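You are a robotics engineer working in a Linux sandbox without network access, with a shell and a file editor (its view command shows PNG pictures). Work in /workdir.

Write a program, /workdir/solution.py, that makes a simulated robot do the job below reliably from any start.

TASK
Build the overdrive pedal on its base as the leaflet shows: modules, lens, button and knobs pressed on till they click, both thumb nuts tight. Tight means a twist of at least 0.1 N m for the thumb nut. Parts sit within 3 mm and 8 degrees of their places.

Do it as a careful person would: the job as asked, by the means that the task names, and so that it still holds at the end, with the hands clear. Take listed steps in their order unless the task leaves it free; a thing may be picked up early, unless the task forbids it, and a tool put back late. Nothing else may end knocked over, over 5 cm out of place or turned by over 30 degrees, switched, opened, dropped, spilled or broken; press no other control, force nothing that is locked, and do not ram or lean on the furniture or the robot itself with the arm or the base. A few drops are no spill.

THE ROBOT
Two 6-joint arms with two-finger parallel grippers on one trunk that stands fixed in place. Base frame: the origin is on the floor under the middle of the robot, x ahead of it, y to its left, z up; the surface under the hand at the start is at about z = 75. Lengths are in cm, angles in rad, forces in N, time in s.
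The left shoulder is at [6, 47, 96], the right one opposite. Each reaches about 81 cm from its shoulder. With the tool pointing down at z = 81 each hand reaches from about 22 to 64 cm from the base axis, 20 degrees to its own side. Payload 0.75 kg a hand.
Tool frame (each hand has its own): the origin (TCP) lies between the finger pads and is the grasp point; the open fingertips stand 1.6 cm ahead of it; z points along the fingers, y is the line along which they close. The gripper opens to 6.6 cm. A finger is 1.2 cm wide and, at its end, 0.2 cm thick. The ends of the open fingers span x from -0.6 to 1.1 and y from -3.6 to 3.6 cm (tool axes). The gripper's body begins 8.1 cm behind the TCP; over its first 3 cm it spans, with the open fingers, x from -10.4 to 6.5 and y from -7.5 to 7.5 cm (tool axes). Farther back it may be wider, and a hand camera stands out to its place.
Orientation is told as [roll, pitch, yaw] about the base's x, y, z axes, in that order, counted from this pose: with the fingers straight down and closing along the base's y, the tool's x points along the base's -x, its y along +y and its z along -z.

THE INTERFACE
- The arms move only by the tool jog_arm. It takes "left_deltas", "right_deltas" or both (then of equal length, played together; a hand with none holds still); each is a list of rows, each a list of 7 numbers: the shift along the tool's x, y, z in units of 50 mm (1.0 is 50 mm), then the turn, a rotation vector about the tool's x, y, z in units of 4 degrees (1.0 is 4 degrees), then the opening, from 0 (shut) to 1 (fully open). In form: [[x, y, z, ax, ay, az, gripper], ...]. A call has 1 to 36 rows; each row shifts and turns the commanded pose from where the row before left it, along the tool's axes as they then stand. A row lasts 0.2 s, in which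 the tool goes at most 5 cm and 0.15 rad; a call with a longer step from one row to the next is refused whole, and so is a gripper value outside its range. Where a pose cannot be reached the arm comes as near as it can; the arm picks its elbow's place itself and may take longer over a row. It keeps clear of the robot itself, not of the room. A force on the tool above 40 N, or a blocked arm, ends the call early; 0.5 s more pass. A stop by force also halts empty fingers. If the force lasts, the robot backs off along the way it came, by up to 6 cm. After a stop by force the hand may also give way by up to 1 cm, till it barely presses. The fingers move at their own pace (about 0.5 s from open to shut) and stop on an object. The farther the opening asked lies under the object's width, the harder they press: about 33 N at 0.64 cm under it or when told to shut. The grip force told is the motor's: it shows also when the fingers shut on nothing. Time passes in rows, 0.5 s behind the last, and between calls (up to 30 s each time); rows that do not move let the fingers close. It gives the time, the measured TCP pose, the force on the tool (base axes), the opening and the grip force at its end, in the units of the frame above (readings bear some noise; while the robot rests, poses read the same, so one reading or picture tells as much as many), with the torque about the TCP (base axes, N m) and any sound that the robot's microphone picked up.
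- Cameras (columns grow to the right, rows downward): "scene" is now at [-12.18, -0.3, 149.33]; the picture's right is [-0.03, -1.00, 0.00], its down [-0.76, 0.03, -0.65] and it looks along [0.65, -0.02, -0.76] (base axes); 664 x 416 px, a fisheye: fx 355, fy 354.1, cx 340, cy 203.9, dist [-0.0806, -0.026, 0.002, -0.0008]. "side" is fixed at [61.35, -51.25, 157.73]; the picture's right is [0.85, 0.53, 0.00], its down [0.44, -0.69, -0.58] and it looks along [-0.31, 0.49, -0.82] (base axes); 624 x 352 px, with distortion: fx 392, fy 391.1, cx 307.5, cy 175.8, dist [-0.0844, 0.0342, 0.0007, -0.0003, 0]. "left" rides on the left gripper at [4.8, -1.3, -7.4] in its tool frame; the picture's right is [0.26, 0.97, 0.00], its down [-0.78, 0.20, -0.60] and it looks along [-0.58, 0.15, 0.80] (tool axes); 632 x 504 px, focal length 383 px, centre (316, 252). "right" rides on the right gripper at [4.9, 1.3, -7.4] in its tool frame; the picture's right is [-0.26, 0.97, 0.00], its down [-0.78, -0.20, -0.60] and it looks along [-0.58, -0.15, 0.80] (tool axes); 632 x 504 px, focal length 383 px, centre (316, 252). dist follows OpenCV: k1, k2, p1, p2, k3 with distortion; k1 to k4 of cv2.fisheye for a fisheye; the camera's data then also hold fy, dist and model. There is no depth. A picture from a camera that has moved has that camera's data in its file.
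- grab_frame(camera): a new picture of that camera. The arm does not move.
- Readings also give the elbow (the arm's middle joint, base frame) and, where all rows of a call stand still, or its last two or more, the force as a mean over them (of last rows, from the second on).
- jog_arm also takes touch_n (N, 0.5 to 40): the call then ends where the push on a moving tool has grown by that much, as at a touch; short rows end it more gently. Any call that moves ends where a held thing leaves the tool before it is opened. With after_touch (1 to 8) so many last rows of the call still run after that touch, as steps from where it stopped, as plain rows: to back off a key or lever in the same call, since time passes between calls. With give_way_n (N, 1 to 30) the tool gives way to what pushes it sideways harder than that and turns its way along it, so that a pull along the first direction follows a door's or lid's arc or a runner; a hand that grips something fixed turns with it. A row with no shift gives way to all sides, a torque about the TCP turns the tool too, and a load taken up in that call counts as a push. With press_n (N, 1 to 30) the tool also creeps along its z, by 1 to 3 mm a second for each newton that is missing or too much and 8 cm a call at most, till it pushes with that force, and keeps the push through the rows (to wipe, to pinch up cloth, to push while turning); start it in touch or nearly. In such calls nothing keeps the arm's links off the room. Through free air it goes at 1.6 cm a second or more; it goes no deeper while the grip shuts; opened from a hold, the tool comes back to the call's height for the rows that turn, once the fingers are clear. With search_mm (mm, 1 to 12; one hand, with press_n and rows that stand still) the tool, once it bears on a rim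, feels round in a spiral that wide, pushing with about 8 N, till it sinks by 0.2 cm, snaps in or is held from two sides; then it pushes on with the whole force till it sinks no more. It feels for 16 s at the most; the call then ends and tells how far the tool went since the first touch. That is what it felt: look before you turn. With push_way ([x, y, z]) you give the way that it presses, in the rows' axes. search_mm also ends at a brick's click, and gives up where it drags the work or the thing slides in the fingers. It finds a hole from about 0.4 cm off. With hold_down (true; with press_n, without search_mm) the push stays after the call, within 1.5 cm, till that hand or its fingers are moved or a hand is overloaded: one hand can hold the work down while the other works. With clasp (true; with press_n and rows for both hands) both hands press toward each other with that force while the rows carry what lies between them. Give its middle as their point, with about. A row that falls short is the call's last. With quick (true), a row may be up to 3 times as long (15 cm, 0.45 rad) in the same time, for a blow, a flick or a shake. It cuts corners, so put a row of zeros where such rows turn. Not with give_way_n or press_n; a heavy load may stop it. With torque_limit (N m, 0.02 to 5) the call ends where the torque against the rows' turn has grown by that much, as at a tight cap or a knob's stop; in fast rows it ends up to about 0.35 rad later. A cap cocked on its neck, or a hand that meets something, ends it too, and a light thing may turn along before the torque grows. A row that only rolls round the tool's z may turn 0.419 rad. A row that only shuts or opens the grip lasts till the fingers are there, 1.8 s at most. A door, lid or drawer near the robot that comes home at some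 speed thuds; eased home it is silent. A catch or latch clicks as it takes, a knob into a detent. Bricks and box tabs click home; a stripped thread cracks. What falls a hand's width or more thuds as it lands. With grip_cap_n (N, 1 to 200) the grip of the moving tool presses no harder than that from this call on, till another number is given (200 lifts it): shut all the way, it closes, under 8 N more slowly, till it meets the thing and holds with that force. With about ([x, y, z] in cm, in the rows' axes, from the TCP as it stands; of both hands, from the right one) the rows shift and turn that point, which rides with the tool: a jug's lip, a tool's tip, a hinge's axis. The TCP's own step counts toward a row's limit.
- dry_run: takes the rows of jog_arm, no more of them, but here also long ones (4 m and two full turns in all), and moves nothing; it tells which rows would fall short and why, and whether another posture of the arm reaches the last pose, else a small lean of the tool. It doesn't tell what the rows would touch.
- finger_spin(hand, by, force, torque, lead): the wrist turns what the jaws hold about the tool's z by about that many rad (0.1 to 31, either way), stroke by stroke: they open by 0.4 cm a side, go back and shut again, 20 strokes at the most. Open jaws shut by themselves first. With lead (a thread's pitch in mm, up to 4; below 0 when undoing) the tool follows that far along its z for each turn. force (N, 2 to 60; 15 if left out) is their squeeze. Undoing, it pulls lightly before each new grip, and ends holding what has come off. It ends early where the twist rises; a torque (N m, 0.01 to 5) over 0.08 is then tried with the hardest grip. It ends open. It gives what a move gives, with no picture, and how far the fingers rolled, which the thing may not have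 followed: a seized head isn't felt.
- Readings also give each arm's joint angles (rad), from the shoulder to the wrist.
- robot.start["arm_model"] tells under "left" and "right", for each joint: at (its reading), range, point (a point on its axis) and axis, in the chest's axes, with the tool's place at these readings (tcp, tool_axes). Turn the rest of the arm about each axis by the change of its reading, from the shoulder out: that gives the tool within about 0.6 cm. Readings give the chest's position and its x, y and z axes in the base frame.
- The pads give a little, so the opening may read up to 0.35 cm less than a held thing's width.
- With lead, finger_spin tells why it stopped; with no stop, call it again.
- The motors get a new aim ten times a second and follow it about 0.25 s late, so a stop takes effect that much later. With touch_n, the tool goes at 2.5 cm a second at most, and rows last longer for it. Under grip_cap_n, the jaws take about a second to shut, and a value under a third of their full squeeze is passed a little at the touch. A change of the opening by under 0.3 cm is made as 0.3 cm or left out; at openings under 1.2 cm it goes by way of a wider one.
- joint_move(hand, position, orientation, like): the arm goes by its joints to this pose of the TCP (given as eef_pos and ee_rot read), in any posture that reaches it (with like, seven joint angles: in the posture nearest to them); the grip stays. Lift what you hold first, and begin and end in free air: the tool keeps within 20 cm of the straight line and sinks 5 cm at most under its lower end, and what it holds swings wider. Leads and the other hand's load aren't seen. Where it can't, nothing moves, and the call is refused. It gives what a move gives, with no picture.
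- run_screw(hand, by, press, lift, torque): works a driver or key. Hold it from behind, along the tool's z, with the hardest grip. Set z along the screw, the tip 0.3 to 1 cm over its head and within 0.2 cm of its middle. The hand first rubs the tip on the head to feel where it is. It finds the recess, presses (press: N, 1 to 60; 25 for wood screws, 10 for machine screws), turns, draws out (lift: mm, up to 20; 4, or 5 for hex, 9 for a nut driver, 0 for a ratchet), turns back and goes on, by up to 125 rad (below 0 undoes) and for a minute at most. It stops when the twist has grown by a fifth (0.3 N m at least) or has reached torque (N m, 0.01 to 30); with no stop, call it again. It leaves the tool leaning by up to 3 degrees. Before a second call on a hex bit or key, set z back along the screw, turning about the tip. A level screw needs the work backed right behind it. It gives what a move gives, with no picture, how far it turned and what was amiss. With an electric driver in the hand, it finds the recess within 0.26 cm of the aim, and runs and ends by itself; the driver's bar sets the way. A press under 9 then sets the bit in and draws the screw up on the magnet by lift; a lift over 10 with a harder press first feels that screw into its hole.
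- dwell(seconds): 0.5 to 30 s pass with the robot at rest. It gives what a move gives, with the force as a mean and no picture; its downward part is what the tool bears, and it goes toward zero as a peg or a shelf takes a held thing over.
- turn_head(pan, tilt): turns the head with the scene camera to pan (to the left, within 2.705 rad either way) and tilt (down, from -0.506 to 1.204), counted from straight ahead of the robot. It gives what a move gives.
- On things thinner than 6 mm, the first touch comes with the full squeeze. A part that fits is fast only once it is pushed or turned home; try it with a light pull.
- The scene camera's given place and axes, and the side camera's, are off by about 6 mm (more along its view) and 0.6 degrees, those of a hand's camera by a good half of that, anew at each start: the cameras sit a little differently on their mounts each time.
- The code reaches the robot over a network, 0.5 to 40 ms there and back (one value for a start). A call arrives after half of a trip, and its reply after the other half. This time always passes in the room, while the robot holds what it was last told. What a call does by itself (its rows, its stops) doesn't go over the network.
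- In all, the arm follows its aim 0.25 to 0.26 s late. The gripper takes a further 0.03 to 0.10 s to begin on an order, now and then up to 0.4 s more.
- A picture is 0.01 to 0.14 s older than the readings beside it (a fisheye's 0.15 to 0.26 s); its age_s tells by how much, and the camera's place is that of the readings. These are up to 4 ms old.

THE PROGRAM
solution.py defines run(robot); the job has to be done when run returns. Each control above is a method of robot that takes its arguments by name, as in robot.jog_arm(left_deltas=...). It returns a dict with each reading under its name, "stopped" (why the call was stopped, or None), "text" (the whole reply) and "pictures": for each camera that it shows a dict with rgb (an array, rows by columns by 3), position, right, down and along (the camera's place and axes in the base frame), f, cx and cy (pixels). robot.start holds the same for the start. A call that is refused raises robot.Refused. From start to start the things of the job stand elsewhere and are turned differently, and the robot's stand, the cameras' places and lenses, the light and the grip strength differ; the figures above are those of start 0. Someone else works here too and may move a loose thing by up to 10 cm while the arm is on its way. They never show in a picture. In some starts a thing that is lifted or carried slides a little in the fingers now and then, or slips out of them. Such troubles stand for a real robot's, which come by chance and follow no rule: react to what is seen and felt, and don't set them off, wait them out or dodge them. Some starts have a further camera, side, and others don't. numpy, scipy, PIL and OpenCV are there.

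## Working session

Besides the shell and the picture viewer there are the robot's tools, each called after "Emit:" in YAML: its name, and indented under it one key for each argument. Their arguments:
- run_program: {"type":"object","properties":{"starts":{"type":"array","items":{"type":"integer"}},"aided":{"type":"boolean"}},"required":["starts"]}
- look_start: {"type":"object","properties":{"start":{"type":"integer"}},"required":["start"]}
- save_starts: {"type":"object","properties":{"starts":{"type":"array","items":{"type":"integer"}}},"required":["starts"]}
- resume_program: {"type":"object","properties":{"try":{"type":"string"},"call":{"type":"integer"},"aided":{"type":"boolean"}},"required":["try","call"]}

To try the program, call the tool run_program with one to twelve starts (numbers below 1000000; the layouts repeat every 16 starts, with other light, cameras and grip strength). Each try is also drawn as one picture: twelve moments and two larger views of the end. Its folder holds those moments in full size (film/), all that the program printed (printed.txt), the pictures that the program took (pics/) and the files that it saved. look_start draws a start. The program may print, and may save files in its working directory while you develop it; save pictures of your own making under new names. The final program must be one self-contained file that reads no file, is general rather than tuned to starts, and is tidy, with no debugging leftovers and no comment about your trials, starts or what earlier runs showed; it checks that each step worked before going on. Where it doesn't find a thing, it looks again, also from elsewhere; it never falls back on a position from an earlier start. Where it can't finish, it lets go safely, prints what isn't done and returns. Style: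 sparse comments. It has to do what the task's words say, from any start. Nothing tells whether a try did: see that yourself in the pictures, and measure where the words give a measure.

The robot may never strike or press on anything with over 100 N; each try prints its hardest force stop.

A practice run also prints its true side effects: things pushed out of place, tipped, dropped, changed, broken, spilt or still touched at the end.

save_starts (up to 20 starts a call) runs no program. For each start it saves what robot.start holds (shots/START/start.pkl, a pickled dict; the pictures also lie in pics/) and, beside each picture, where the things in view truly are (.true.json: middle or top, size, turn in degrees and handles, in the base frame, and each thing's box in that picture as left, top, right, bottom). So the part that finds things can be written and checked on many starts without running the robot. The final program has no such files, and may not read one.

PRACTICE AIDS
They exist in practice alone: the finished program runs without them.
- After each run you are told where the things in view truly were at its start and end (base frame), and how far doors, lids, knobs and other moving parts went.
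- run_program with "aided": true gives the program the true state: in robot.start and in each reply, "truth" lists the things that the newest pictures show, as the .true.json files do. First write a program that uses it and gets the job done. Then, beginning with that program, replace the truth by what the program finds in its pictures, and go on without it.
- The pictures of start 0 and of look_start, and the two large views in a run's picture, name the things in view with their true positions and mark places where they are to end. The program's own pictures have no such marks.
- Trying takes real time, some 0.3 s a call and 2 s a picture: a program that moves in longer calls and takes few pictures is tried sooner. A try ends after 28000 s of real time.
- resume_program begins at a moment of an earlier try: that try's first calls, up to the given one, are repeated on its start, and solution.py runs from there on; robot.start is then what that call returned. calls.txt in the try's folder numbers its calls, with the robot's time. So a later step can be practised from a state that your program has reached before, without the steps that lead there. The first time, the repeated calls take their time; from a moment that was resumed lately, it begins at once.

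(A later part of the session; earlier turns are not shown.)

```bash
cd /workdir; cat dev/src/f_find.py dev/src/g_plan.py
```

```text
# ---------------------------------------------------------------- finding the parts

# spots to look at: ahead of the pedal, out to the arm's side, and the camera's heading
TOURS = [[(-12, 3, 30), (-8, 14, 0), (-8, 25, 10), (-8, 37, 0), (5, 38, 0), (5, 30, 40), (5, 22, 0), (6, 12, 50), (3, 25, 90)],
         [(-17, 2, 60), (-17, 14, 30), (-17, 26, 0), (-14, 40, -30), (0, 44, -40), (11, 36, -50), (12, 26, 70), (12, 14, -30),
          (10, 3, 30), (0, 4, 70), (-3, 14, -60)]]


class Chart:
    """Top views of the bench: how much the pictures agree that a colour lies at some height over each spot."""
    CELL = 0.2

    def __init__(self, bench, views, height, names, hiding=()):
        self.frame = bench.base.pose @ turn(Z * np.pi / 2)
        self.grid = np.stack(np.meshgrid(np.arange(-24, 18, self.CELL), np.arange(-52, 52, self.CELL), [0], indexing="ij"), -1)[:, :, 0]
        self.points = apply(self.frame, self.grid)
        self.points[..., 2] = bench.surface(self.points) + height
        self.weight, sums = 0, dict.fromkeys(names, 0)
        for view in views:
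            small, back = view.cut((0, 0), view.size, 2), inv(view.pose)
            P = np.float32(apply(back, self.points))
            uv = small.pixel(P)
            weight = sample(small.map("clear"), uv) * ((uv > 1) & (uv < small.size - 2)).all(-1) * (P[..., 2] > 4)
            for thing in hiding:
                some = weight > 0
                weight[some] *= ~thing.shape.hides(apply(inv(thing.pose), view.pose[:3, 3]), apply(inv(thing.pose), self.points[some]))
            weight *= (20 / np.maximum(norm(P, axis=-1), 20)) ** 3
            self.weight = self.weight + weight
            sums = {name: total + weight * sample(small.map(name), uv) for name, total in sums.items()}
        self.votes = {name: total / (self.weight + 0.1) for name, total in sums.items()}

    def peaks(self, name, length, width, least, most):
        """Spots and headings at which a patch of this size stands out."""
        n = int((length / 2 + 1.2) / self.CELL)
        u, v = np.mgrid[-n:n + 1, -n:n + 1] * self.CELL
        yaws, scores = np.arange(0, np.pi, 0.8 / length if length > 3 else 4), []
        for yaw in yaws:
            out = np.maximum(abs(u * np.cos(yaw) + v * np.sin(yaw)) - length / 2, abs(v * np.cos(yaw) - u * np.sin(yaw)) - width / 2)
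            body, ring = out < -0.15, (out > 0.5) & (out < 1.1)
            scores.append(cv2.filter2D(self.votes[name], -1, body / body.sum() - 0.7 * ring / ring.sum()))
        score, near = np.max(scores, axis=0), int(width / self.CELL) * 2 + 1
        spots = np.argwhere((score == cv2.dilate(score, np.ones((near, near)))) & (score > least))
        return [(self.points[i, j], heading(self.frame) + yaws[np.argmax([s[i, j] for s in scores])])
                for i, j in sorted(spots, key=lambda spot: -score[tuple(spot)])[:most]]


class Finder(Bench):
    def surface(self, points):
        """The height of what a part at these spots rests on."""
        if self.mat is None:
            return self.level(MAT) + 0 * points[..., 2]
        p = apply(inv(self.mat.pose), points)[..., :2]
        on = ((p > self.mat.shape.low[0, :2]) & (p < self.mat.shape.high[0, :2])).all(-1)
        return np.where(on, self.level(MAT), self.level(TABLE))

    def find_mat(self, views):
        """Measures the mat, and sets out the zone behind it that the hands keep out of."""
        chart = Chart(self, views, 0, ["mat"])
        green = chart.votes["mat"] > 0.6
        xs, ys = chart.grid[green.sum(1) * Chart.CELL > 25, 0, 0], chart.grid[0, green.sum(0) * Chart.CELL > 8, 1]
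        if len(xs) < 50 or len(ys) < 100:
            raise Trouble("the mat was not made out")
        near, far, right, left = xs.min() - 0.55, xs.max() + 0.55, ys.min() - 0.55, ys.max() + 0.55
        self.mat = Thing("mat", chart.frame, Shape("wood", 50).box((near, far), (right, left), (TABLE, MAT)))
        low, tall = ([(far + x, y, z) for x, z in side for y in (-70, 70)] for side in (
            [(0.2, TABLE), (0.2, 1.8), (25, 9.5), (25, TABLE)], [(5, TABLE), (15, 42), (30, 42), (30, TABLE)]))
        self.things += [self.mat, Thing("low clutter", chart.frame, Shape("white", 500).block(low)),
                        Thing("tall clutter", chart.frame, Shape("white", 500).block(tall))]
        self.wall = np.inf
        log('mat', near, far, right, left)

    def best_views(self, views, centre, radius, most, thing=None):
        """Cuts from those views that show a spot best."""
        probes, ranks = centre + radius * 0.7 * np.array([0 * X, X, Y, -X, -Y, Z * 0.3]), []
        for view in views:
            P = apply(inv(view.pose), probes)
            share = view.shows(P).mean()
            share = share and view.shows(P, self.in_way(view, [thing]) if radius < 5 else ()).mean()
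            ranks.append(share ** 3 / max(norm(P[0]), 15) * (share > 0.4))
        return [views[i].around(centre, radius + 1.2) for i in np.argsort(ranks)[::-1][:most] if ranks[i] > 0]

    def refit(self, shape, pose, views, sigma, reach=(5, 3), thing=None):
        """Fits one shape to several views, each of which may be a little off; gives the pose and how well it fits."""
        def place(x):
            return [inv(view.pose) @ shift(*x[6 + 3 * i:9 + 3 * i]) @ nudge(pose, x[:6]) for i, view in enumerate(views)]

        fit = Fit([(view, shape) for view in views], place, np.r_[sigma, np.repeat([view.doubt for view in views], 3)], reach,
                  hiding=lambda view: self.in_way(view, [thing]))
        match = [view.scan(shape, view.pose @ T, 1)[0] for view, T in zip(views, fit.poses)]
        strain = (fit.x[6:] ** 2 / np.repeat([view.doubt for view in views], 3) ** 2).mean()
        score = np.average(np.add(fit.support, match), weights=np.add(fit.seen, 1e-6)) / 2 - 0.02 * min(strain, 5)
        return nudge(pose, fit.x[:6]), score

    def judge(self, kind, spot, views, yaw=None, reach=0.6, thing=None):
        """The best way in which a part of this kind could lie near a spot: its score and pose."""
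        shape, results = kind.shape, []
        floors = set(self.surface(spot + 0.7 * np.array([X, Y, -X, -Y])))
        floors = {self.level(MAT), self.level(MAT + 1)} if kind.name == "board" else floors
        for (rest, period), floor in itertools.product(kind.rests, floors):
            if yaw is None or rest[2, 2] < 0.5:
                yaws = np.arange(0, period - 0.01, min(0.5 / shape.radius, 0.3))
            else:
                yaws = yaw + np.add.outer([0, np.pi], np.array([-0.4, 0, 0.4]) / shape.radius).ravel()
            guesses = [slide(views[:4], shape, shift(*spot[:2], floor) @ turn(Z * a) @ rest, reach) for a in yaws]
            results += sorted(guesses, key=lambda guess: -guess[0])[:1 + (period > 4)]
        results.sort(key=lambda guess: -guess[0])
        best = -1, None
        for rough, pose in results[:4]:
            if rough > max(results[0][0] - 0.15, 0.3):
                pose, score = self.refit(shape, pose, views, [0.3, 0.3, 0.04, 0.01, 0.01, 0.15], thing=thing)
                score -= 0.04 * (pose[2, 2] < 0.5 and not kind.flips)
                log('   ', kind.name, pose[:3, 3], pose[2, :3].round(), rough, score) if VERBOSE else 0
                best = max(best, (score, pose), key=lambda guess: guess[0])
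        return best

    def taken(self, point, but=None):
        return any(t is not but and t.kind not in ("mat", "low clutter") and t.pose is not None
                   and t.shape.distance(apply(inv(t.pose), point[None]), 1) < 0.25 for t in self.things)

    def find(self, wanted, views):
        """Gives a pose to as many of these things as the views show."""
        for big in (True, False):
            kinds = [kind for kind in KINDS.values() if kind.big == big and any(t.kind == kind.name for t in wanted)]
            if not kinds:
                continue
            hiding = [t for t in self.things if t.kind == "cover" and t.pose is not None]
            chart = Chart(self, views, 0.7 + big, {kind.paint for kind in kinds} | {"knots"}, hiding)
            found = []
            for kind in kinds:
                length, width = sorted(kind.size[:2], reverse=True)
                seeds = chart.peaks(kind.paint, length, width, 0.15, kind.count + 6 - 5 * big)
                if not big:
                    seeds += [s for s in chart.peaks("knots", 1.4, 1.4, 0.15, 60) if self.surface(s[0]) < self.level(MAT - 0.1)
                              and "spacer" in kind.name and all(norm(s[0] - p) > 0.5 for p, _ in seeds)]
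                for spot, yaw in seeds:
                    cuts = [] if self.taken(spot) else self.best_views(views, spot, kind.shape.radius, 5)
                    if len(cuts) > 1:
                        found.append((*self.judge(kind, spot, cuts, yaw if length > 3 else None, 1.2), kind))
            for score, pose, kind in sorted(found, key=lambda f: -f[0]):
                thing = next((t for t in wanted if t.kind == kind.name and t.pose is None), None)
                free = pose is not None and not self.taken(apply(pose, kind.shape.middle))
                if free and score > 0.3: log('found' if thing and score > 0.62 else '  rival', kind.name, score, pose[:3, 3], pose[2, :3].round(1))
                if thing and score > 0.62 and free:
                    thing.pose = pose

    def tour(self, arm, spots):
        views = [self.glance(arm, apply(self.base.pose, np.array([-y * arm.side, x, 0])), 26, hand_pose(-arm.side * yaw * DEG, -15 * DEG))
                 for x, y, yaw in spots]
        return [view for view in views if view]

    def seek(self, thing):
        """Looks for a part round where it last was, then all over the bench."""
        views, tours = [], [(arm, spots) for spots in TOURS for arm in self.arms]
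        if thing.pose is not None:
            arm = min(self.arms, key=lambda arm: norm(arm.shoulder - thing.centre))
            y, x = apply(inv(self.base.pose), thing.centre)[:2] * (-arm.side, 1)
            tours.insert(0, (arm, [(x - 5, y, 0), (x + 2, y + 5, 0), (x + 2, y - 5, 40), (x, y, 80), (x - 3, y, -40)]))
        thing.pose, thing.fitted = None, False
        for arm, spots in tours:
            views += self.tour(arm, spots)
            self.find([thing], views)
            if thing.pose is not None:
                return
        raise Trouble(f"a {thing.kind} was not found")

    def survey(self, views):
        for arm in sorted(self.arms, key=lambda arm: abs(arm.tool()[1, 3])):
            views += self.tour(arm, TOURS[0])
        self.find_mat(views)
        parts = [Thing(kind.name, None) for kind in KINDS.values() for _ in range(kind.count)]
        self.things += parts
        self.find(parts, views)
        board = next(t for t in parts if t.kind == "board")
        if board.pose is not None:
            self.things.append(Thing("rails", board.pose, RAILS))
        chart = Chart(self, views, 0.3, ["wood"])
        for spot, _ in chart.peaks("wood", 0.6, 0.6, 0.3, 30):
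            if not self.taken(spot) and (self.surface(spot + 1.2 * np.array([X, Y, -X, -Y])) > self.level(MAT - 0.1)).all():
                self.things.append(Thing("peg", shift(*spot), PEG))
                log('peg', spot)


# ---------------------------------------------------------------- choosing grips

PITCHES = np.arange(-180, 180, 7.5) * DEG


class Stop:
    """A pose at which a part is taken or left, and the hand poses that can hold it there."""

    def __init__(self, bench, thing, pose, rise, seated=False):
        self.bench, self.thing, self.pose, self.rise, self.seated = bench, thing, pose, rise, seated
        kind = self.kind = KINDS[thing.kind]
        self.floor = apply(pose, np.vstack(kind.shape.corners))[:, 2].min() + (kind.rim if seated or kind.big else 0.22)
        self.ways, self.known = {}, {}
        variants = pose @ np.array(kind.same)
        for g, (frame, width, extra) in enumerate(kind.grips):
            for p, pitch in enumerate(PITCHES):
                T = variants @ self.hand(g, p, 0.3)
                fit = (abs(T[:, 2, 1]) < 0.2) & (T[:, 2, 2] < -0.54)
                for arm in bench.arms if fit.any() else ():
                    wrist = T[:, :3, 3] - arm.reach * T[:, :3, 2] - arm.shoulder
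                    stretch = np.maximum(norm(wrist, axis=1), norm(wrist + Z * rise, axis=1))
                    facing = -(unit(T[:, :2, 0]) * unit(wrist[:, :2])).sum(1)
                    cost = ((np.arccos(np.clip(-T[:, 2, 2], -1, 1)) / ((20 if seated else 45) * DEG)) ** 2 + extra * (0.5 + seated)
                            + 0.3 * (1 - facing) ** 2 + 0.3 * np.maximum(stretch - 57, 0) ** 2)
                    good = np.flatnonzero(fit & (stretch < 58.9))
                    if len(good):
                        self.ways[arm, g, p] = [(cost[i], variants[i]) for i in good[np.argsort(cost[good])]]

    def hand(self, g, p, past):
        """The tool's pose in the part's frame, with the fingertips this far past the grip's middle."""
        return self.kind.grips[g][0] @ turn(Y * (np.pi - PITCHES[p])) @ shift(-PAD, 0, past - TIP)

    def past(self, key):
        T = self.ways[key][0][1] @ self.hand(*key[1:], 0)
        lowest = apply(T, np.array([[PAD - 0.5, 0, TIP], [PAD + 0.5, 0, TIP]]))[:, 2].min()
        return min(0.65, (lowest - self.floor) / -T[2, 2])

    def best(self, key):
        """The cost, the part's pose and the fingers' opening for the best hand pose with this grip."""
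            arm, width, best = key[0], self.kind.grips[key[1]][1], (np.inf, None, None)
            hand = self.hand(*key[1:], self.past(key))
            skip = [self.thing] + [t for t in self.bench.things if t.kind == "low clutter" and self.bench.taken_by(t, self.pose)]
            for cost, pose in self.ways[key]:
                T = pose @ hand
                if cost >= best[0] or not (arm.reaches(T, 59.2, 0.15) and arm.reaches(shift(0, 0, self.rise) @ T, 59.2, 0.15)):
                    continue
                for spare, tight in [(0.3, 0)] if self.seated else [(0.6, 0), (0.3, 0.5)]:
                    opening, room = min(width + 2 * spare, 6.6), 1.0
                    for height in (0, 0.55, self.rise / 2 + 0.3, self.rise):
                        if room >= 0.1:
                            free = self.bench.room(arm, shift(0, 0, height) @ T, opening, skip=skip, limit=room, planning=True)
                            room = room if height == 0 and free >= 0.1 else free
                    if room >= 0.1 and cost + tight + 4 * max(0.7 - room, 0) ** 2 < best[0]:
                        best = cost + tight + 4 * max(0.7 - room, 0) ** 2, pose, opening
                    if room > 0.4:
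                        break
            if self.kind.big and apart(PALMS[arm.side], hand, self.kind.shape, np.eye(4), 1) < 0.5:
                best = np.inf, None, None
            self.known[key] = best


class Move:
    """The best way to take a part at one stop and leave it at another, without letting go."""

    def __init__(self, start, end, limit=20.0):
        self.cost, self.end = np.inf, end
        keys = sorted(start.ways.keys() & end.ways.keys(), key=lambda k: (start.ways[k][0][0] + end.ways[k][0][0], k[0].side, k[1:]))
        for key in keys:
            past = min(start.past(key), end.past(key))
            shallow = 2 * max(0.3 - past, 0)
            if past < -0.2 or start.ways[key][0][0] + end.ways[key][0][0] + shallow >= min(self.cost, limit):
                continue
            if start.best(key)[0] + end.ways[key][0][0] + shallow < min(self.cost, limit):
                cost = start.best(key)[0] + end.best(key)[0] + shallow
                if cost < min(self.cost, limit):
                    self.cost, self.arm, self.width = cost, key[0], start.kind.grips[key[1]][1]
                    self.hold = inv(start.hand(*key[1:], past))
                    (_, self.source, self.opening), (_, self.target, self.release) = start.best(key), end.best(key)


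class Planner(Finder):
    def taken_by(self, obstacle, pose):
        return obstacle.shape.distance(apply(inv(obstacle.pose), pose[None, :3, 3]), 1) < 0

    def clearings(self, thing, near):
        """Spots on the mat with free room round them, those next to a point first."""
        kind, spots = KINDS[thing.kind], []
        low, high = self.mat.shape.low[0] + kind.shape.radius + 0.8, self.mat.shape.high[0] - kind.shape.radius - 0.8
        others = [t for t in self.things if t is not thing and t is not self.mat and t.pose is not None]
        for x, y in itertools.product(np.arange(low[0], high[0] - 4, 1.0), np.arange(low[1], high[1], 1.5)):
            p = apply(self.mat.pose, np.array([x, y, MAT]))
            if norm(p - near) < 25:
                free = min(t.shape.distance(apply(inv(t.pose), p + [(0, 0, 0.2), (0, 0, 1.2)]), 7) for t in others) - kind.shape.radius
                if free > 1:
                    spots.append((norm(p - near) + 3 * max(3 - free, 0), p))
        chosen = []
        for _, p in sorted(spots, key=lambda spot: spot[0]):
            if all(norm(p - other) > 4 for other in chosen):
                chosen.append(p)
        return chosen

    def stages(self, thing, rests):
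        """Poses in which a part may be set down to be taken anew."""
        kind, x = KINDS[thing.kind], self.base.pose[0, 3]
        for y, count in ((0, 3), (-19, 2), (19, 2)):
            for spot, (rest, period) in itertools.product(self.clearings(thing, np.array([x - 7, y, self.level(MAT)]))[:count], rests):
                for yaw in np.arange(0, period - 0.01, np.pi / 6):
                    yield Stop(self, thing, shift(*spot) @ turn(Z * yaw) @ rest, 1.5)

    def plan(self, thing, goal, rise):
        """The next move toward a part's place: straight there, or to where it can be taken better."""
        kind = KINDS[thing.kind]
        start, end = Stop(self, thing, thing.pose, 3), Stop(self, thing, goal, rise, True)
        best = Move(start, end)
        total = best.cost
        for rests in (kind.rests[:1], kind.rests[1:]) if not kind.big else ():
            for stage in self.stages(thing, rests) if total > 5 else ():
                second = Move(stage, end, total - 3)
                first = Move(start, stage, total - 3 - second.cost) if second.cost < np.inf else second
                if first.cost + second.cost + 3 < total:
                    best, total = first, first.cost + second.cost + 3
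            if total < np.inf:
                return best
        if total == np.inf and not kind.big:
            others = [rest for rest in kind.rests if min(norm((rest[0] @ S)[2, :3] - thing.pose[2, :3]) for S in kind.same) > 0.7]
            for rests in [[rest] for rest in kind.rests if rest is kind.rests[0] or any(rest is other for other in others)] + [kind.rests]:
                for stage in self.stages(thing, rests):
                    move = Move(start, stage, min(best.cost, 20))
                    best = move if move.cost < best.cost else best
                if best.cost < np.inf:
                    break
        if best.cost == np.inf:
            raise Trouble(f"no grip reaches the {thing.kind}")
        return best
```

```bash
cd /workdir; cat dev/src/h_work.py dev/src/i_build.py dev/devhead.py dev/x1.py dev/go.sh dev/mk.sh dev/L dev/v.py dev/lib.py
```

```text
# ---------------------------------------------------------------- taking parts and setting them down

BOARD_Z = 1.9
COVER_TOP = 3.9
# the leaflet's steps: kind, place of its underside on the pedal, and the height from which it meets its seat
STEPS = [*(("long spacer", x, 0, POST_TOP) for x in POSTS), ("battery", 0, 0, 0.54), ("board", 0, BOARD_Z, POST_TOP),
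         *((paint + " module", x, BOARD_Z + 0.16, BOARD_Z + 0.48) for paint, x in SOCKETS.items()),
         *(("short spacer", x, BOARD_Z + 0.16, POST_TOP) for x in POSTS), ("cover", 0, 0, BOARD_Z + 3.76),
         *(("nut", x, COVER_TOP, POST_TOP) for x in POSTS),
         ("button", SWITCH, BOARD_Z + 3.1, BOARD_Z + 3.76), ("lens", LAMP, COVER_TOP, 4.45),
         *(("knob", x, COVER_TOP + 0.1, BOARD_Z + 3.37) for x in POTS)]


class Lost(Trouble):
    """A part is not where it was thought to be."""


class Worker(Planner):
    def place_of(self, step):
        kind, x, z, _ = step
        return self.base.pose @ shift(x, 0, z - KINDS[kind].foot)

    def sight(self, arm, thing):
        """Measures a lying part anew, from close by."""
        kind, view = KINDS[thing.kind], self.look(arm)
        self.anchor(arm, view, False)
        cut = view.around(thing.centre, kind.shape.radius + 1)
        cut.doubt = 0.06
        _, pose = slide([cut], kind.shape, thing.pose, 0.5)
        upright = kind.round and abs(pose[2, 2]) > 0.9
        pose, score = self.refit(kind.shape, pose, [cut], [0.3, 0.3, 0.03, 0.005, 0.005, 1e-4 if upright else 0.1], thing=thing)
        log('  sight', thing.kind, score, gap(thing.pose, pose) * np.repeat((10, 1 / DEG), 3), view.doubt)
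        if score < 0.5:
            raise Lost(f"the {thing.kind} is not where it was")
        thing.pose = pose

    def gauge(self, arm, view, slack=1.0):
        """Measures how the part sits in the fingers."""
        thing, back = arm.held, inv(arm.mount)
        cut = view.around(apply(view.pose @ back @ arm.hold, thing.shape.middle), thing.shape.radius + 1)
        sigma = np.array([0.12, 0.03, 0.08, 0.008, 0.02, 0.008]) * slack
        fit = Fit([(cut, thing.shape)], lambda x: [back @ nudge(arm.hold, x)], sigma, (8, 4, 3))
        log('  gauge', thing.kind, fit.support[0], fit.seen[0], fit.x * np.repeat((10, 1 / DEG), 3), 'width', arm.width)
        if fit.support[0] > 0.45:
            arm.hold = nudge(arm.hold, fit.x)
        return fit.support[0] > 0.45

    def take(self, thing, move):
        arm, hand = move.arm, inv(move.hold)
        thing.pose = move.source
        self.travel(arm, shift(0, 0, 3) @ thing.pose @ hand, move.opening)
        for height in (1.4, 0):
            self.sight(arm, thing)
            arm.line(shift(0, 0, height) @ thing.pose @ hand, 1.0)
        arm.settle(thing.pose @ hand)
        log('  at grip', gap(arm.tool(), thing.pose @ hand) * np.repeat((10, 1 / DEG), 3))
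        arm.grip(0)
        log('  gripped', arm.width, move.width, arm.reply[arm.name + '_grasp_force'], gap(arm.tool(), thing.pose @ hand) * np.repeat((10, 1 / DEG), 3))
        if not -0.45 < arm.width - move.width < 0.2:
            raise Trouble(f"the {thing.kind} was not caught")
        arm.held, arm.hold = thing, inv(arm.tool()) @ thing.pose
        arm.hold[:3, 3] += move.hold[1, 3] * Y - arm.hold[1, 3] * Y
        arm.line(shift(0, 0, 2) @ arm.tool(), 0.7)
        self.gauge(arm, self.look(arm))

    def let_go(self, arm, opening, rise):
        thing, arm.held = arm.held, None
        arm.grip(opening)
        arm.line(shift(0, 0, rise) @ arm.tool(), 1.0)

    def set_down(self, move):
        arm = move.arm
        self.travel(arm, shift(0, 0, 1.5) @ move.target @ inv(arm.hold))
        view = self.look(arm)
        self.anchor(arm, view, False)
        self.gauge(arm, view, 0.5)
        T = shift(0, 0, -0.05) @ move.target @ inv(arm.hold)
        arm.line(T, 0.4)
        arm.settle(T, 0.08, 2)
        log('  set down', gap(arm.tool(), T) * np.repeat((10, 1 / DEG), 3))
        self.let_go(arm, move.release, 3)

    def fetch(self, step):
        """Takes a part of the step's kind in such a way that it can be brought to its place."""
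        rise = step[3] - step[2] + 1.2
        goal = self.place_of(step)
        thing = min((t for t in self.things if t.kind == step[0] and not t.fitted), key=lambda t: norm(t.centre - goal[:3, 3]))
        for _ in range(8):
            move = self.plan(thing, self.place_of(step), rise)
            log('move', thing.kind, move.arm.name, 'final' if move.end.seated else 'stage', move.cost, describe(move))
            try:
                self.take(thing, move)
            except Lost as lost:
                log('LOST', lost)
                self.seek(thing)
                continue
            if move.end.seated:
                return move
            self.set_down(move)
        raise Trouble(f"the {thing.kind} could not be taken the right way")


# ---------------------------------------------------------------- putting parts in their places

# where to try next, in cm from the measured place, when a part does not go in
TRIALS = [np.zeros(3)] * 2 + [r * np.array([np.cos(a), np.sin(a), 0])
                              for r, n, first in ((0.08, 4, 0), (0.15, 6, 0.5)) for a in first + np.arange(n) * 2 * np.pi / n]


class Builder(Worker):
    def watch(self, arm, target):
        """Brings the free hand's camera to where it sees the held part and its place from the side."""
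        watcher, thing, ranks = self.other(arm), arm.held, []
        centre = (thing.centre + apply(target, thing.shape.middle)) / 2
        seated = arm.joints(target @ inv(arm.hold))
        for yaw, pitch, distance in itertools.product(np.arange(-40, 141, 15) * DEG, (20 * DEG, 35 * DEG), (17, 21, 26)):
            T = self.viewpoint(watcher, centre, distance, hand_pose(-watcher.side * yaw, pitch), 25 * DEG)
            if watcher.reaches(T, 57.5):
                eye = T @ watcher.mount
                screens = [(shape, inv(eye) @ P, 0.2) for shape, P in watcher.pieces(T, 6.6)[1:] + arm.pieces(arm.tool(), arm.width)]
                view = View(np.zeros((504, 632, 3)), 383, np.array([316, 252]), eye, screens, None)
                shares = [view.shows(apply(inv(eye) @ t.pose, t.shape.points[::5])).mean() for t in (thing, self.base)]
                ranks.append((np.prod(shares) * (1 + pitch) / distance, T))
        for _, T in sorted(ranks, key=lambda rank: -rank[0]):
            here, rooms = arm.q, []
            for arm.q in (seated, here):
                rooms.append(self.room(watcher, T, 6.6, limit=2))
            if min(rooms) >= 1.5 and (path := self.route(watcher, T, 6.6)):
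                watcher.opening, watcher.trim, watcher.anchored = 6.6, np.eye(4), False
                if not watcher.follow(path):
                    log('  watcher at', T[:3, 3], np.arctan2(-T[1, 0], -T[0, 0]) / DEG, -np.arcsin(T[2, 0]) / DEG, _)
                    return watcher
        return None

    def locate(self, arm, watcher=None):
        """Measures where the held part is on the pedal, from one or both hands' pictures."""
        thing, fixed = arm.held, self.fixed()
        arms = [arm, watcher] if watcher else [arm]
        views = [self.look(a) for a in arms]
        doubts = [np.linalg.cholesky(self.calibration.doubt(a)) for a in arms]
        slack = np.array([0.04, 0.015, 0.03, 0.003, 0.008, 0.003]) * (1 if arm.anchored else 3)

        def cameras(x):
            return [self.base.pose @ inv(twist(doubt @ y)) @ inv(self.base.pose) @ view.pose
                    for view, doubt, y in zip(views, doubts, x[6:].reshape(-1, 6))]

        def place(x):
            eyes = cameras(x)
            held = eyes[0] @ inv(arm.mount) @ nudge(arm.hold, x[:6] * slack)
            return [inv(eye) @ pose for eye in eyes for pose in [held] + [t.pose for t in fixed]]

        fit = Fit([(view, t.shape) for view in views for t in [thing] + fixed], place, np.ones(6 + 6 * len(arms)),
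                  (8, 4, 3) if arm.anchored else (10, 6, 4, 3), hiding=lambda view: self.in_way(view, fixed + [thing]))
        before = thing.pose
        arm.hold = nudge(arm.hold, fit.x[:6] * slack)
        for a, view, eye in zip(arms, views, cameras(fit.x)):
            self.trim(a, eye)
            view.pose = eye
        log('  locate', np.round(fit.support, 2), np.round(fit.seen), 'moved', gap(before, thing.pose)[:3] * 10, 'hold', fit.x[:6] * slack * np.repeat((10, 1 / DEG), 3))

    def thread(self, arm, target, entry, depth, watcher=None):
        """Lowers the held part till it is depth below the height at which it meets its seat."""
        thing = arm.held
        spots = np.array([(x, 0, 0) for x in POSTS]) * (thing.shape.radius / 12 if not KINDS[thing.kind].round else 0)
        for trial in TRIALS:
            above = shift(*trial + Z * (entry + 0.15)) @ target
            for _ in range(4):
                off = apply(thing.pose, spots) - apply(above, spots)
                if norm(off[:, :2], axis=1).max() < 0.06 and -0.1 < off[:, 2].min() and off[:, 2].max() < 0.15:
                    break
                if off[:, 2].min() < -0.1:
                    arm.line(shift(0, 0, -off[:, 2].min()) @ arm.tool(), 0.3, free=False)
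                arm.settle(above @ inv(arm.hold), 0.04, 3)
                self.locate(arm, watcher)
                log('   above', gap(above, thing.pose) * np.repeat((10, 1 / DEG), 3), where(thing), arm.lag * 1e3, arm.friction * 1e3)
            arm.line(shift(0, 0, entry - depth + target[2, 3] - thing.pose[2, 3]) @ arm.tool(), 0.12, free=False)
            self.locate(arm, watcher)
            heights = (apply(thing.pose, spots) - apply(target, spots))[:, 2]
            log('   PECK', trial[:2] * 10, gap(shift(0, 0, entry) @ target, thing.pose) * np.repeat((10, 1 / DEG), 3), where(thing), arm.force)
            if heights.max() < entry - depth / 2:
                return
        raise Trouble(f"the {thing.kind} did not go in")

    def lower(self, arm, target, height):
        """Lets the held part down along its guides, to a height over its place or till it sticks."""
        while (left := arm.held.pose[2, 3] - target[2, 3] - height) > 0.1:
            step = min(left, 0.7)
            arm.line(shift(0, 0, height + left - step) @ target @ inv(arm.hold), 0.25, free=False)
            log('   lower', gap(target, arm.held.pose) * np.repeat((10, 1 / DEG), 3), arm.force)
            if arm.held.pose[2, 3] - target[2, 3] - height > left - step + min(0.3, step / 2):
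                break

    def mount(self, step, move):
        arm, target, entry = move.arm, move.target, step[3] - step[2]
        thing = arm.held
        self.travel(arm, shift(0, 0, entry + 1.2) @ target @ inv(arm.hold))
        watcher = self.watch(arm, target) if KINDS[thing.kind].big else None
        for height in (0.5, None):
            self.locate(arm, watcher)
            log('   near', gap(shift(0, 0, entry) @ target, thing.pose) * np.repeat((10, 1 / DEG), 3), where(thing))
            if height:
                arm.line(shift(0, 0, entry + height) @ target @ inv(arm.hold), 0.3)
        self.thread(arm, target, entry, min(0.4, entry), watcher)
        self.lower(arm, target, 0.05)
        self.locate(arm, watcher)
        log('   down', gap(target, thing.pose) * np.repeat((10, 1 / DEG), 3), where(thing), arm.force)
        self.let_go(arm, move.release, entry + 1.2 - (thing.pose[2, 3] - target[2, 3]))
        thing.pose, thing.fitted = target, True
        self.look(arm)
        log('   DONE', thing.kind, where(thing))


# ==== DEV
import pickle, time, traceback, os
np.set_printoptions(precision=2, suppress=True, linewidth=200)
LOGF = None
SHOTS = []
T0 = time.time()
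def log(*a):
    global LOGF
    if LOGF is None: LOGF = open('log.txt', 'w')
    print(f'[{time.time()-T0:.0f} c{Rec.n} p{len(SHOTS)}]', *[round(float(x), 2) if isinstance(x, (float, np.floating)) else x for x in a], file=LOGF, flush=True)
class Rec:
    n = 0; truth = None
    def __init__(s, r): s.r = r; s.start = r.start; s.Refused = r.Refused; Rec.truth = r.start.get('truth')
    def __getattr__(s, k):
        if k.startswith('__') or k == 'r': raise AttributeError(k)
        def f(**kw):
            o = getattr(s.r, k)(**kw); Rec.n += 1
            if o.get('truth'): Rec.truth = o['truth']
            extra = [l for l in o['text'].split('\n') if not l.startswith(('clock', 'left_', 'right_', 'chest', 'head pan', 'truth')) and 'joints allow' not in l]
            if k != 'grab_frame' and (o.get('stopped') or any(l.strip() for l in extra)): log('  <', k, {a: b for a, b in kw.items() if 'deltas' not in a}, o.get('stopped'), ' / '.join(extra)[:400])
            return o
        return f
_look = Bench.look
def look(self, arm, picture=None):
    v = _look(self, arm, picture)
    SHOTS.append(dict(arm=arm.name, q=arm.q, slack=arm.slack, width=arm.width, pose=v.pose, view=v, png=cv2.imencode('.png', v.rgb)[1], truth=Rec.truth, call=Rec.n, balance=v.balance, mount=arm.mount,
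        other=(self.other(arm).tool(), self.other(arm).width), things=[(t.kind, t.pose) for t in self.things], held=[(a.name, a.held.kind, a.hold) for a in self.arms if a.held]))
    for s in SHOTS[:-40]:
        if 'view' in s: s['final'] = s.pop('view').pose
    return v
Bench.look = look
def dump():
    pickle.dump([{**{k: v for k, v in s.items() if k != 'view'}, **({'final': s['view'].pose} if 'view' in s else {})} for s in SHOTS], open('shots.pkl', 'wb'))
def describe(m):
    out=[]
    for P in (m.source, m.target):
        T=P@inv(m.hold);out.append(f'({T[0,3]:.1f},{T[1,3]:.1f}) yaw {np.arctan2(-T[1,0],-T[0,0])/DEG:.0f} pitch {-np.arcsin(T[2,0])/DEG:.0f} st {m.arm.stretch(T):.1f}')
    return ' -> '.join(out)+f' w {m.width} open {m.opening:.1f} hold {m.hold[:3,3].round(2)}'
VERBOSE=False
import sys, types, io
def _named():
    d={('s',k):v for k,v in SHAPES.items()};d.update({('k',k):v for k,v in KINDS.items()});d.update({('g',k):globals()[k] for k in('BASE','RAILS','PEG')});return d
class _P(pickle.Pickler):
    def persistent_id(s,o):
        if isinstance(o,Rec): return ('r',0)
        if isinstance(o,(View,Fit,Stop)): return ('n',getattr(o,'seated',None))
        if isinstance(o,type) and o.__name__ in globals() and globals()[o.__name__] is o: return ('c',o.__name__)
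        if isinstance(o,(Shape,Kind)):
            for k,v in _named().items():
                if v is o: return k
def checkpoint(b,name,**extra):
    _P(open(f'ck_{name}.pkl','wb')).dump((Rec.n,b,extra));log('CHECKPOINT',name,'call',Rec.n);dump()
def restore(path,robot):
    rec=Rec(robot)
    class U(pickle.Unpickler):
        def persistent_load(s,k): return rec if k[0]=='r' else types.SimpleNamespace(seated=k[1]) if k[0]=='n' else globals()[k[1]] if k[0]=='c' else _named()[tuple(k)]
    Rec.n,b,extra=U(open(path,'rb')).load();b.__class__=globals().get('Builder',Worker)
    return b,extra
def truth(*names):
    return [(t['name'][-12:],t['centre'],t.get('yaw'),t.get('tilt'),t.get('foot_top_z')) for t in Rec.truth or [] if any(n in t['name'] for n in names)]
def guarded(f):
    def run(robot):
        try: f(robot)
        except Exception: log(traceback.format_exc()); print(traceback.format_exc()[-400:])
        dump(); print(round(time.time() - T0), 's')
    return run
NAMES = dict(battery='battery', board='board', cover='cover', nut='nut', lens='lens', button='button', knob='knob')
def where(thing):
    n = 'module' if 'module' in thing.kind else thing.kind
    c = [t for t in Rec.truth or [] if n in t['name'] and 'centre' in t]
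    if not c: return None
    t = min(c, key=lambda t: norm(np.array(t['centre']) - thing.centre))
    return ('T', t['centre'], t.get('yaw'), t.get('tilt'))
@guarded
def run(robot):
    if 'RESUME' in globals():
        b, e = restore(RESUME, robot); first = e.get('done', 0)
    else:
        b = Builder(Rec(robot)); b.survey(b.calibrate()); first = 0; checkpoint(b, '0')
    for i in range(first, LAST):
        b.mount(STEPS[i], b.fetch(STEPS[i]))
        checkpoint(b, str(i + 1), done=i + 1)
#!/bin/bash
# go.sh LAST [run ck] [tail]
cd /workdir; echo "LAST=$1" > /tmp/cfg.py
if [ -n "$2" ]; then d=$(ls -d runs/$2* | tail -1); echo "RESUME='/workdir/$d/ck_$3.pkl'" >> /tmp/cfg.py; grep "CHECKPOINT $3 " $d/log.txt; echo $d; fi
dev/mk.sh /tmp/cfg.py ${4:-dev/x1.py}
#!/bin/bash
cd /workdir; cat dev/src/*.py dev/devhead.py "$@" > solution.py; python -m py_compile solution.py && wc -l solution.py
#!/bin/bash
# L [run] : show log of the newest run
d=$(ls -d /workdir/runs/${1:-*}* | tail -1); echo $d; grep -v "glance\|rival\|found\| peg " $d/log.txt | cut -c1-${W:-230} | sed 's/  */ /g; s/np.float64//g'
import sys;sys.path.insert(0,'/workdir/dev')
from lib import *
# v.py run cols scale box(x0,y0,x1,y1 | all) idx... : pictures with the model as known after the next picture
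S=load(sys.argv[1]);cols=int(sys.argv[2]);sc=float(sys.argv[3]);box=None if sys.argv[4]=='all' else [int(a) for a in sys.argv[4].split(',')];ims=[]
for a in sys.argv[5:]:
    i=int(a.rstrip('p'));s=S[i];v=shotview(s);n=S[min(i+1,len(S)-1)];back=inv(v.pose);items=[]
    held={k:h for arm,k,h in n['held'] if arm==s['arm']};mine=[k for arm,k,h in s['held'] if arm==s['arm']]
    for k,h in [(k,held.get(k,h)) for arm,k,h in s['held'] if arm==s['arm']]: items.append((SHAPES[k],inv(s['mount'])@h))
    tcp=(s['pose']@inv(s['mount']))[:3,3]
    for k,P in s['things']:
        if P is not None and (k=='base' or k in SHAPES) and not(k in mine and norm(P[:3,3]-tcp)<4.5): items.append((BASE if k=='base' else SHAPES[k],back@P))
    ims.append(label(draw(v,[] if a.endswith('p') else items,sc,box),i))
mont(ims,cols)
import os
os.environ["OMP_NUM_THREADS"]=os.environ["OPENBLAS_NUM_THREADS"]="1"
import glob,pickle,os
_d=os.path.dirname(__file__)
for _f in sorted(glob.glob(_d+'/src/*.py')): exec(compile(open(_f).read(),_f,'exec'))
np.set_printoptions(precision=3,suppress=True,linewidth=220)
def rpy_(r): return turn(Z*r[2])@turn(Y*r[1])@turn(X*r[0])@np.diag([-1.,1,-1,1])
def toolpose(r,h): return shift(*r[h+'_eef_pos'])@rpy_(r[h+'_ee_rot'])
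def campose(p): return axes_pose(p['position'],[p['right'],p['down'],p['along']])
def draw(view,items,s=2,box=None,rot=True):
    "items: (shape,T cam frame)"
    im=cv2.resize(view.rgb[...,::-1],None,fx=s,fy=s,interpolation=cv2.INTER_CUBIC)
    for sh,T in items:
        t=Trace(view,sh,T,[(a,b,0) for a,b in items if b is not T]).search(3)
        if not len(t.uv): continue
        tr=t.pull(T,1.5)[2]
        for u,w in zip((t.uv+.5)*s-.5,tr): cv2.circle(im,tuple(int(v*16) for v in u),10 if s<3 else 16,(0,255,0) if w>0.35 else (255,0,255),-1,cv2.LINE_AA,4)
    if box is not None:
        b=[int(v*s) for v in box];pad=cv2.copyMakeBorder(im,1000,1000,1000,1000,0);im=pad[b[1]+1000:b[1]+1000+int((box[3]-box[1])*s),b[0]+1000:b[0]+1000+int((box[2]-box[0])*s)]
    return cv2.rotate(im,cv2.ROTATE_180) if rot else im
def mont(ims,cols,out='/tmp/a.png'):
    h=max(i.shape[0] for i in ims);w=max(i.shape[1] for i in ims)
    ims=[cv2.copyMakeBorder(i,0,h-i.shape[0],0,w-i.shape[1],0) for i in ims]
    while len(ims)%cols: ims.append(ims[0]*0)
    cv2.imwrite(out,np.vstack([np.hstack(ims[r:r+cols]) for r in range(0,len(ims),cols)]))
def label(im,t): im=np.ascontiguousarray(im);cv2.putText(im,str(t),(3,14),0,0.5,(0,255,255),1);return im
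def mkview(pic,r,h):
    M=inv(campose(pic))@toolpose(r,h);w=r[h+'_grip_width']
    return View(pic['rgb'],383,np.array([315.5,251.5]),campose(pic),[(F[s],M@shift(0,s*w/2,0),.35) for s in(1,-1) for F in(FINGERS,KNUCKLES)],(lambda t:np.array([-.1,-.16]) if t is None else t)(mat_tint(pic['rgb'])))
def fill(view,shape,T,lab,val=None):
    for c,p in sorted(zip(shape.corners,shape.paints),key=lambda a:-norm(apply(T,a[0].mean(0)))-100*(np.ptp(a[0][:,0])>15)):
        q=apply(T,c);q=q[q[:,2]>1]
        if len(q)>2: cv2.fillConvexPoly(lab,cv2.convexHull(np.clip(view.pixel(q),-3000,3000).astype(np.int32)),p if val is None else val)
def truthpose(t):
    n=t['name'].split()[-1];n={'spacer':t['name']}.get(n,n);T=shift(*t['centre'])@turn(Z*t['yaw']*DEG)@turn(Y*t['tilt']*DEG)
    if n in('board','cover'): T[2,3]=t['foot_top_z'][0]
    return n,T
def log(*a): print(*[round(float(x),2) if isinstance(x,(float,np.floating)) else x for x in a])
class Fake:
    "kinematic stand-in for offline checks"
    class Refused(Exception): pass
    def __init__(s,start): s.start=start
def load(run):
    return pickle.load(open(glob.glob(f'/workdir/runs/{run if "start" in run else run+"*"}/shots.pkl')[0],'rb'))
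def shotview(s,old=False):
    mount=shift(-.19,0,.07)@s['mount'] if old else s['mount'];M=inv(mount)
    v=View(cv2.imdecode(s['png'],1),383,np.array([315.5,251.5]),s.get('final',s['pose']),[(F[k],M@shift(0,k*s['width']/2,0),.1) for k in(1,-1) for F in(FINGERS,KNUCKLES)],s['balance'])
    v.anchored=not np.allclose(s.get('final',s['pose']),s['pose']);v.doubt=.05 if v.anchored else .15;return v
def survey(run):
    S=load(run);cal=pickle.load(open(glob.glob(f'/workdir/runs/{run}/cal.pkl')[0],'rb'))
    from types import SimpleNamespace as NS
    st=pickle.load(open('/workdir/shots/%d/start.pkl'%(int(run.split('start')[1])%16),'rb'));st.update(cal['start'])
    b=Planner(Fake(st));b.base=Thing('base',cal['base'],BASE);b.things=[b.base];V=[];truth={}
    for i,s in enumerate(S):
        k=s['arm']=='right'
        for t in s['truth'] or []: truth[(t['name'],)+tuple(np.round(t['centre'][:2]))]=t
        if not np.allclose(s['mount'],cal['mounts'][k]): continue
        v=shotview(s,old=int(run[:3])<=12);v.i=i
        if v.anchored: v.pose=cal['base']@inv(s['things'][0][1])@v.pose if i+1>=len(S) else cal['base']@inv(S[i+1]['things'][0][1])@v.pose
        else: v.pose=b.arms[k].tool(s['q'],s['slack'],cal['errors'][k])@s['mount']
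        V.append(v)
    real=shift(round((cal['base'][0,3]-2.7)/5)*5+2.7,round(cal['base'][1,3]/5)*5,76.33)@turn(-Z*90*DEG)
    return b,V,[(n,cal['base']@inv(real)@T) for n,T in map(truthpose,[t for t in truth.values() if 'yaw' in t and 'tilt' in t])]
```

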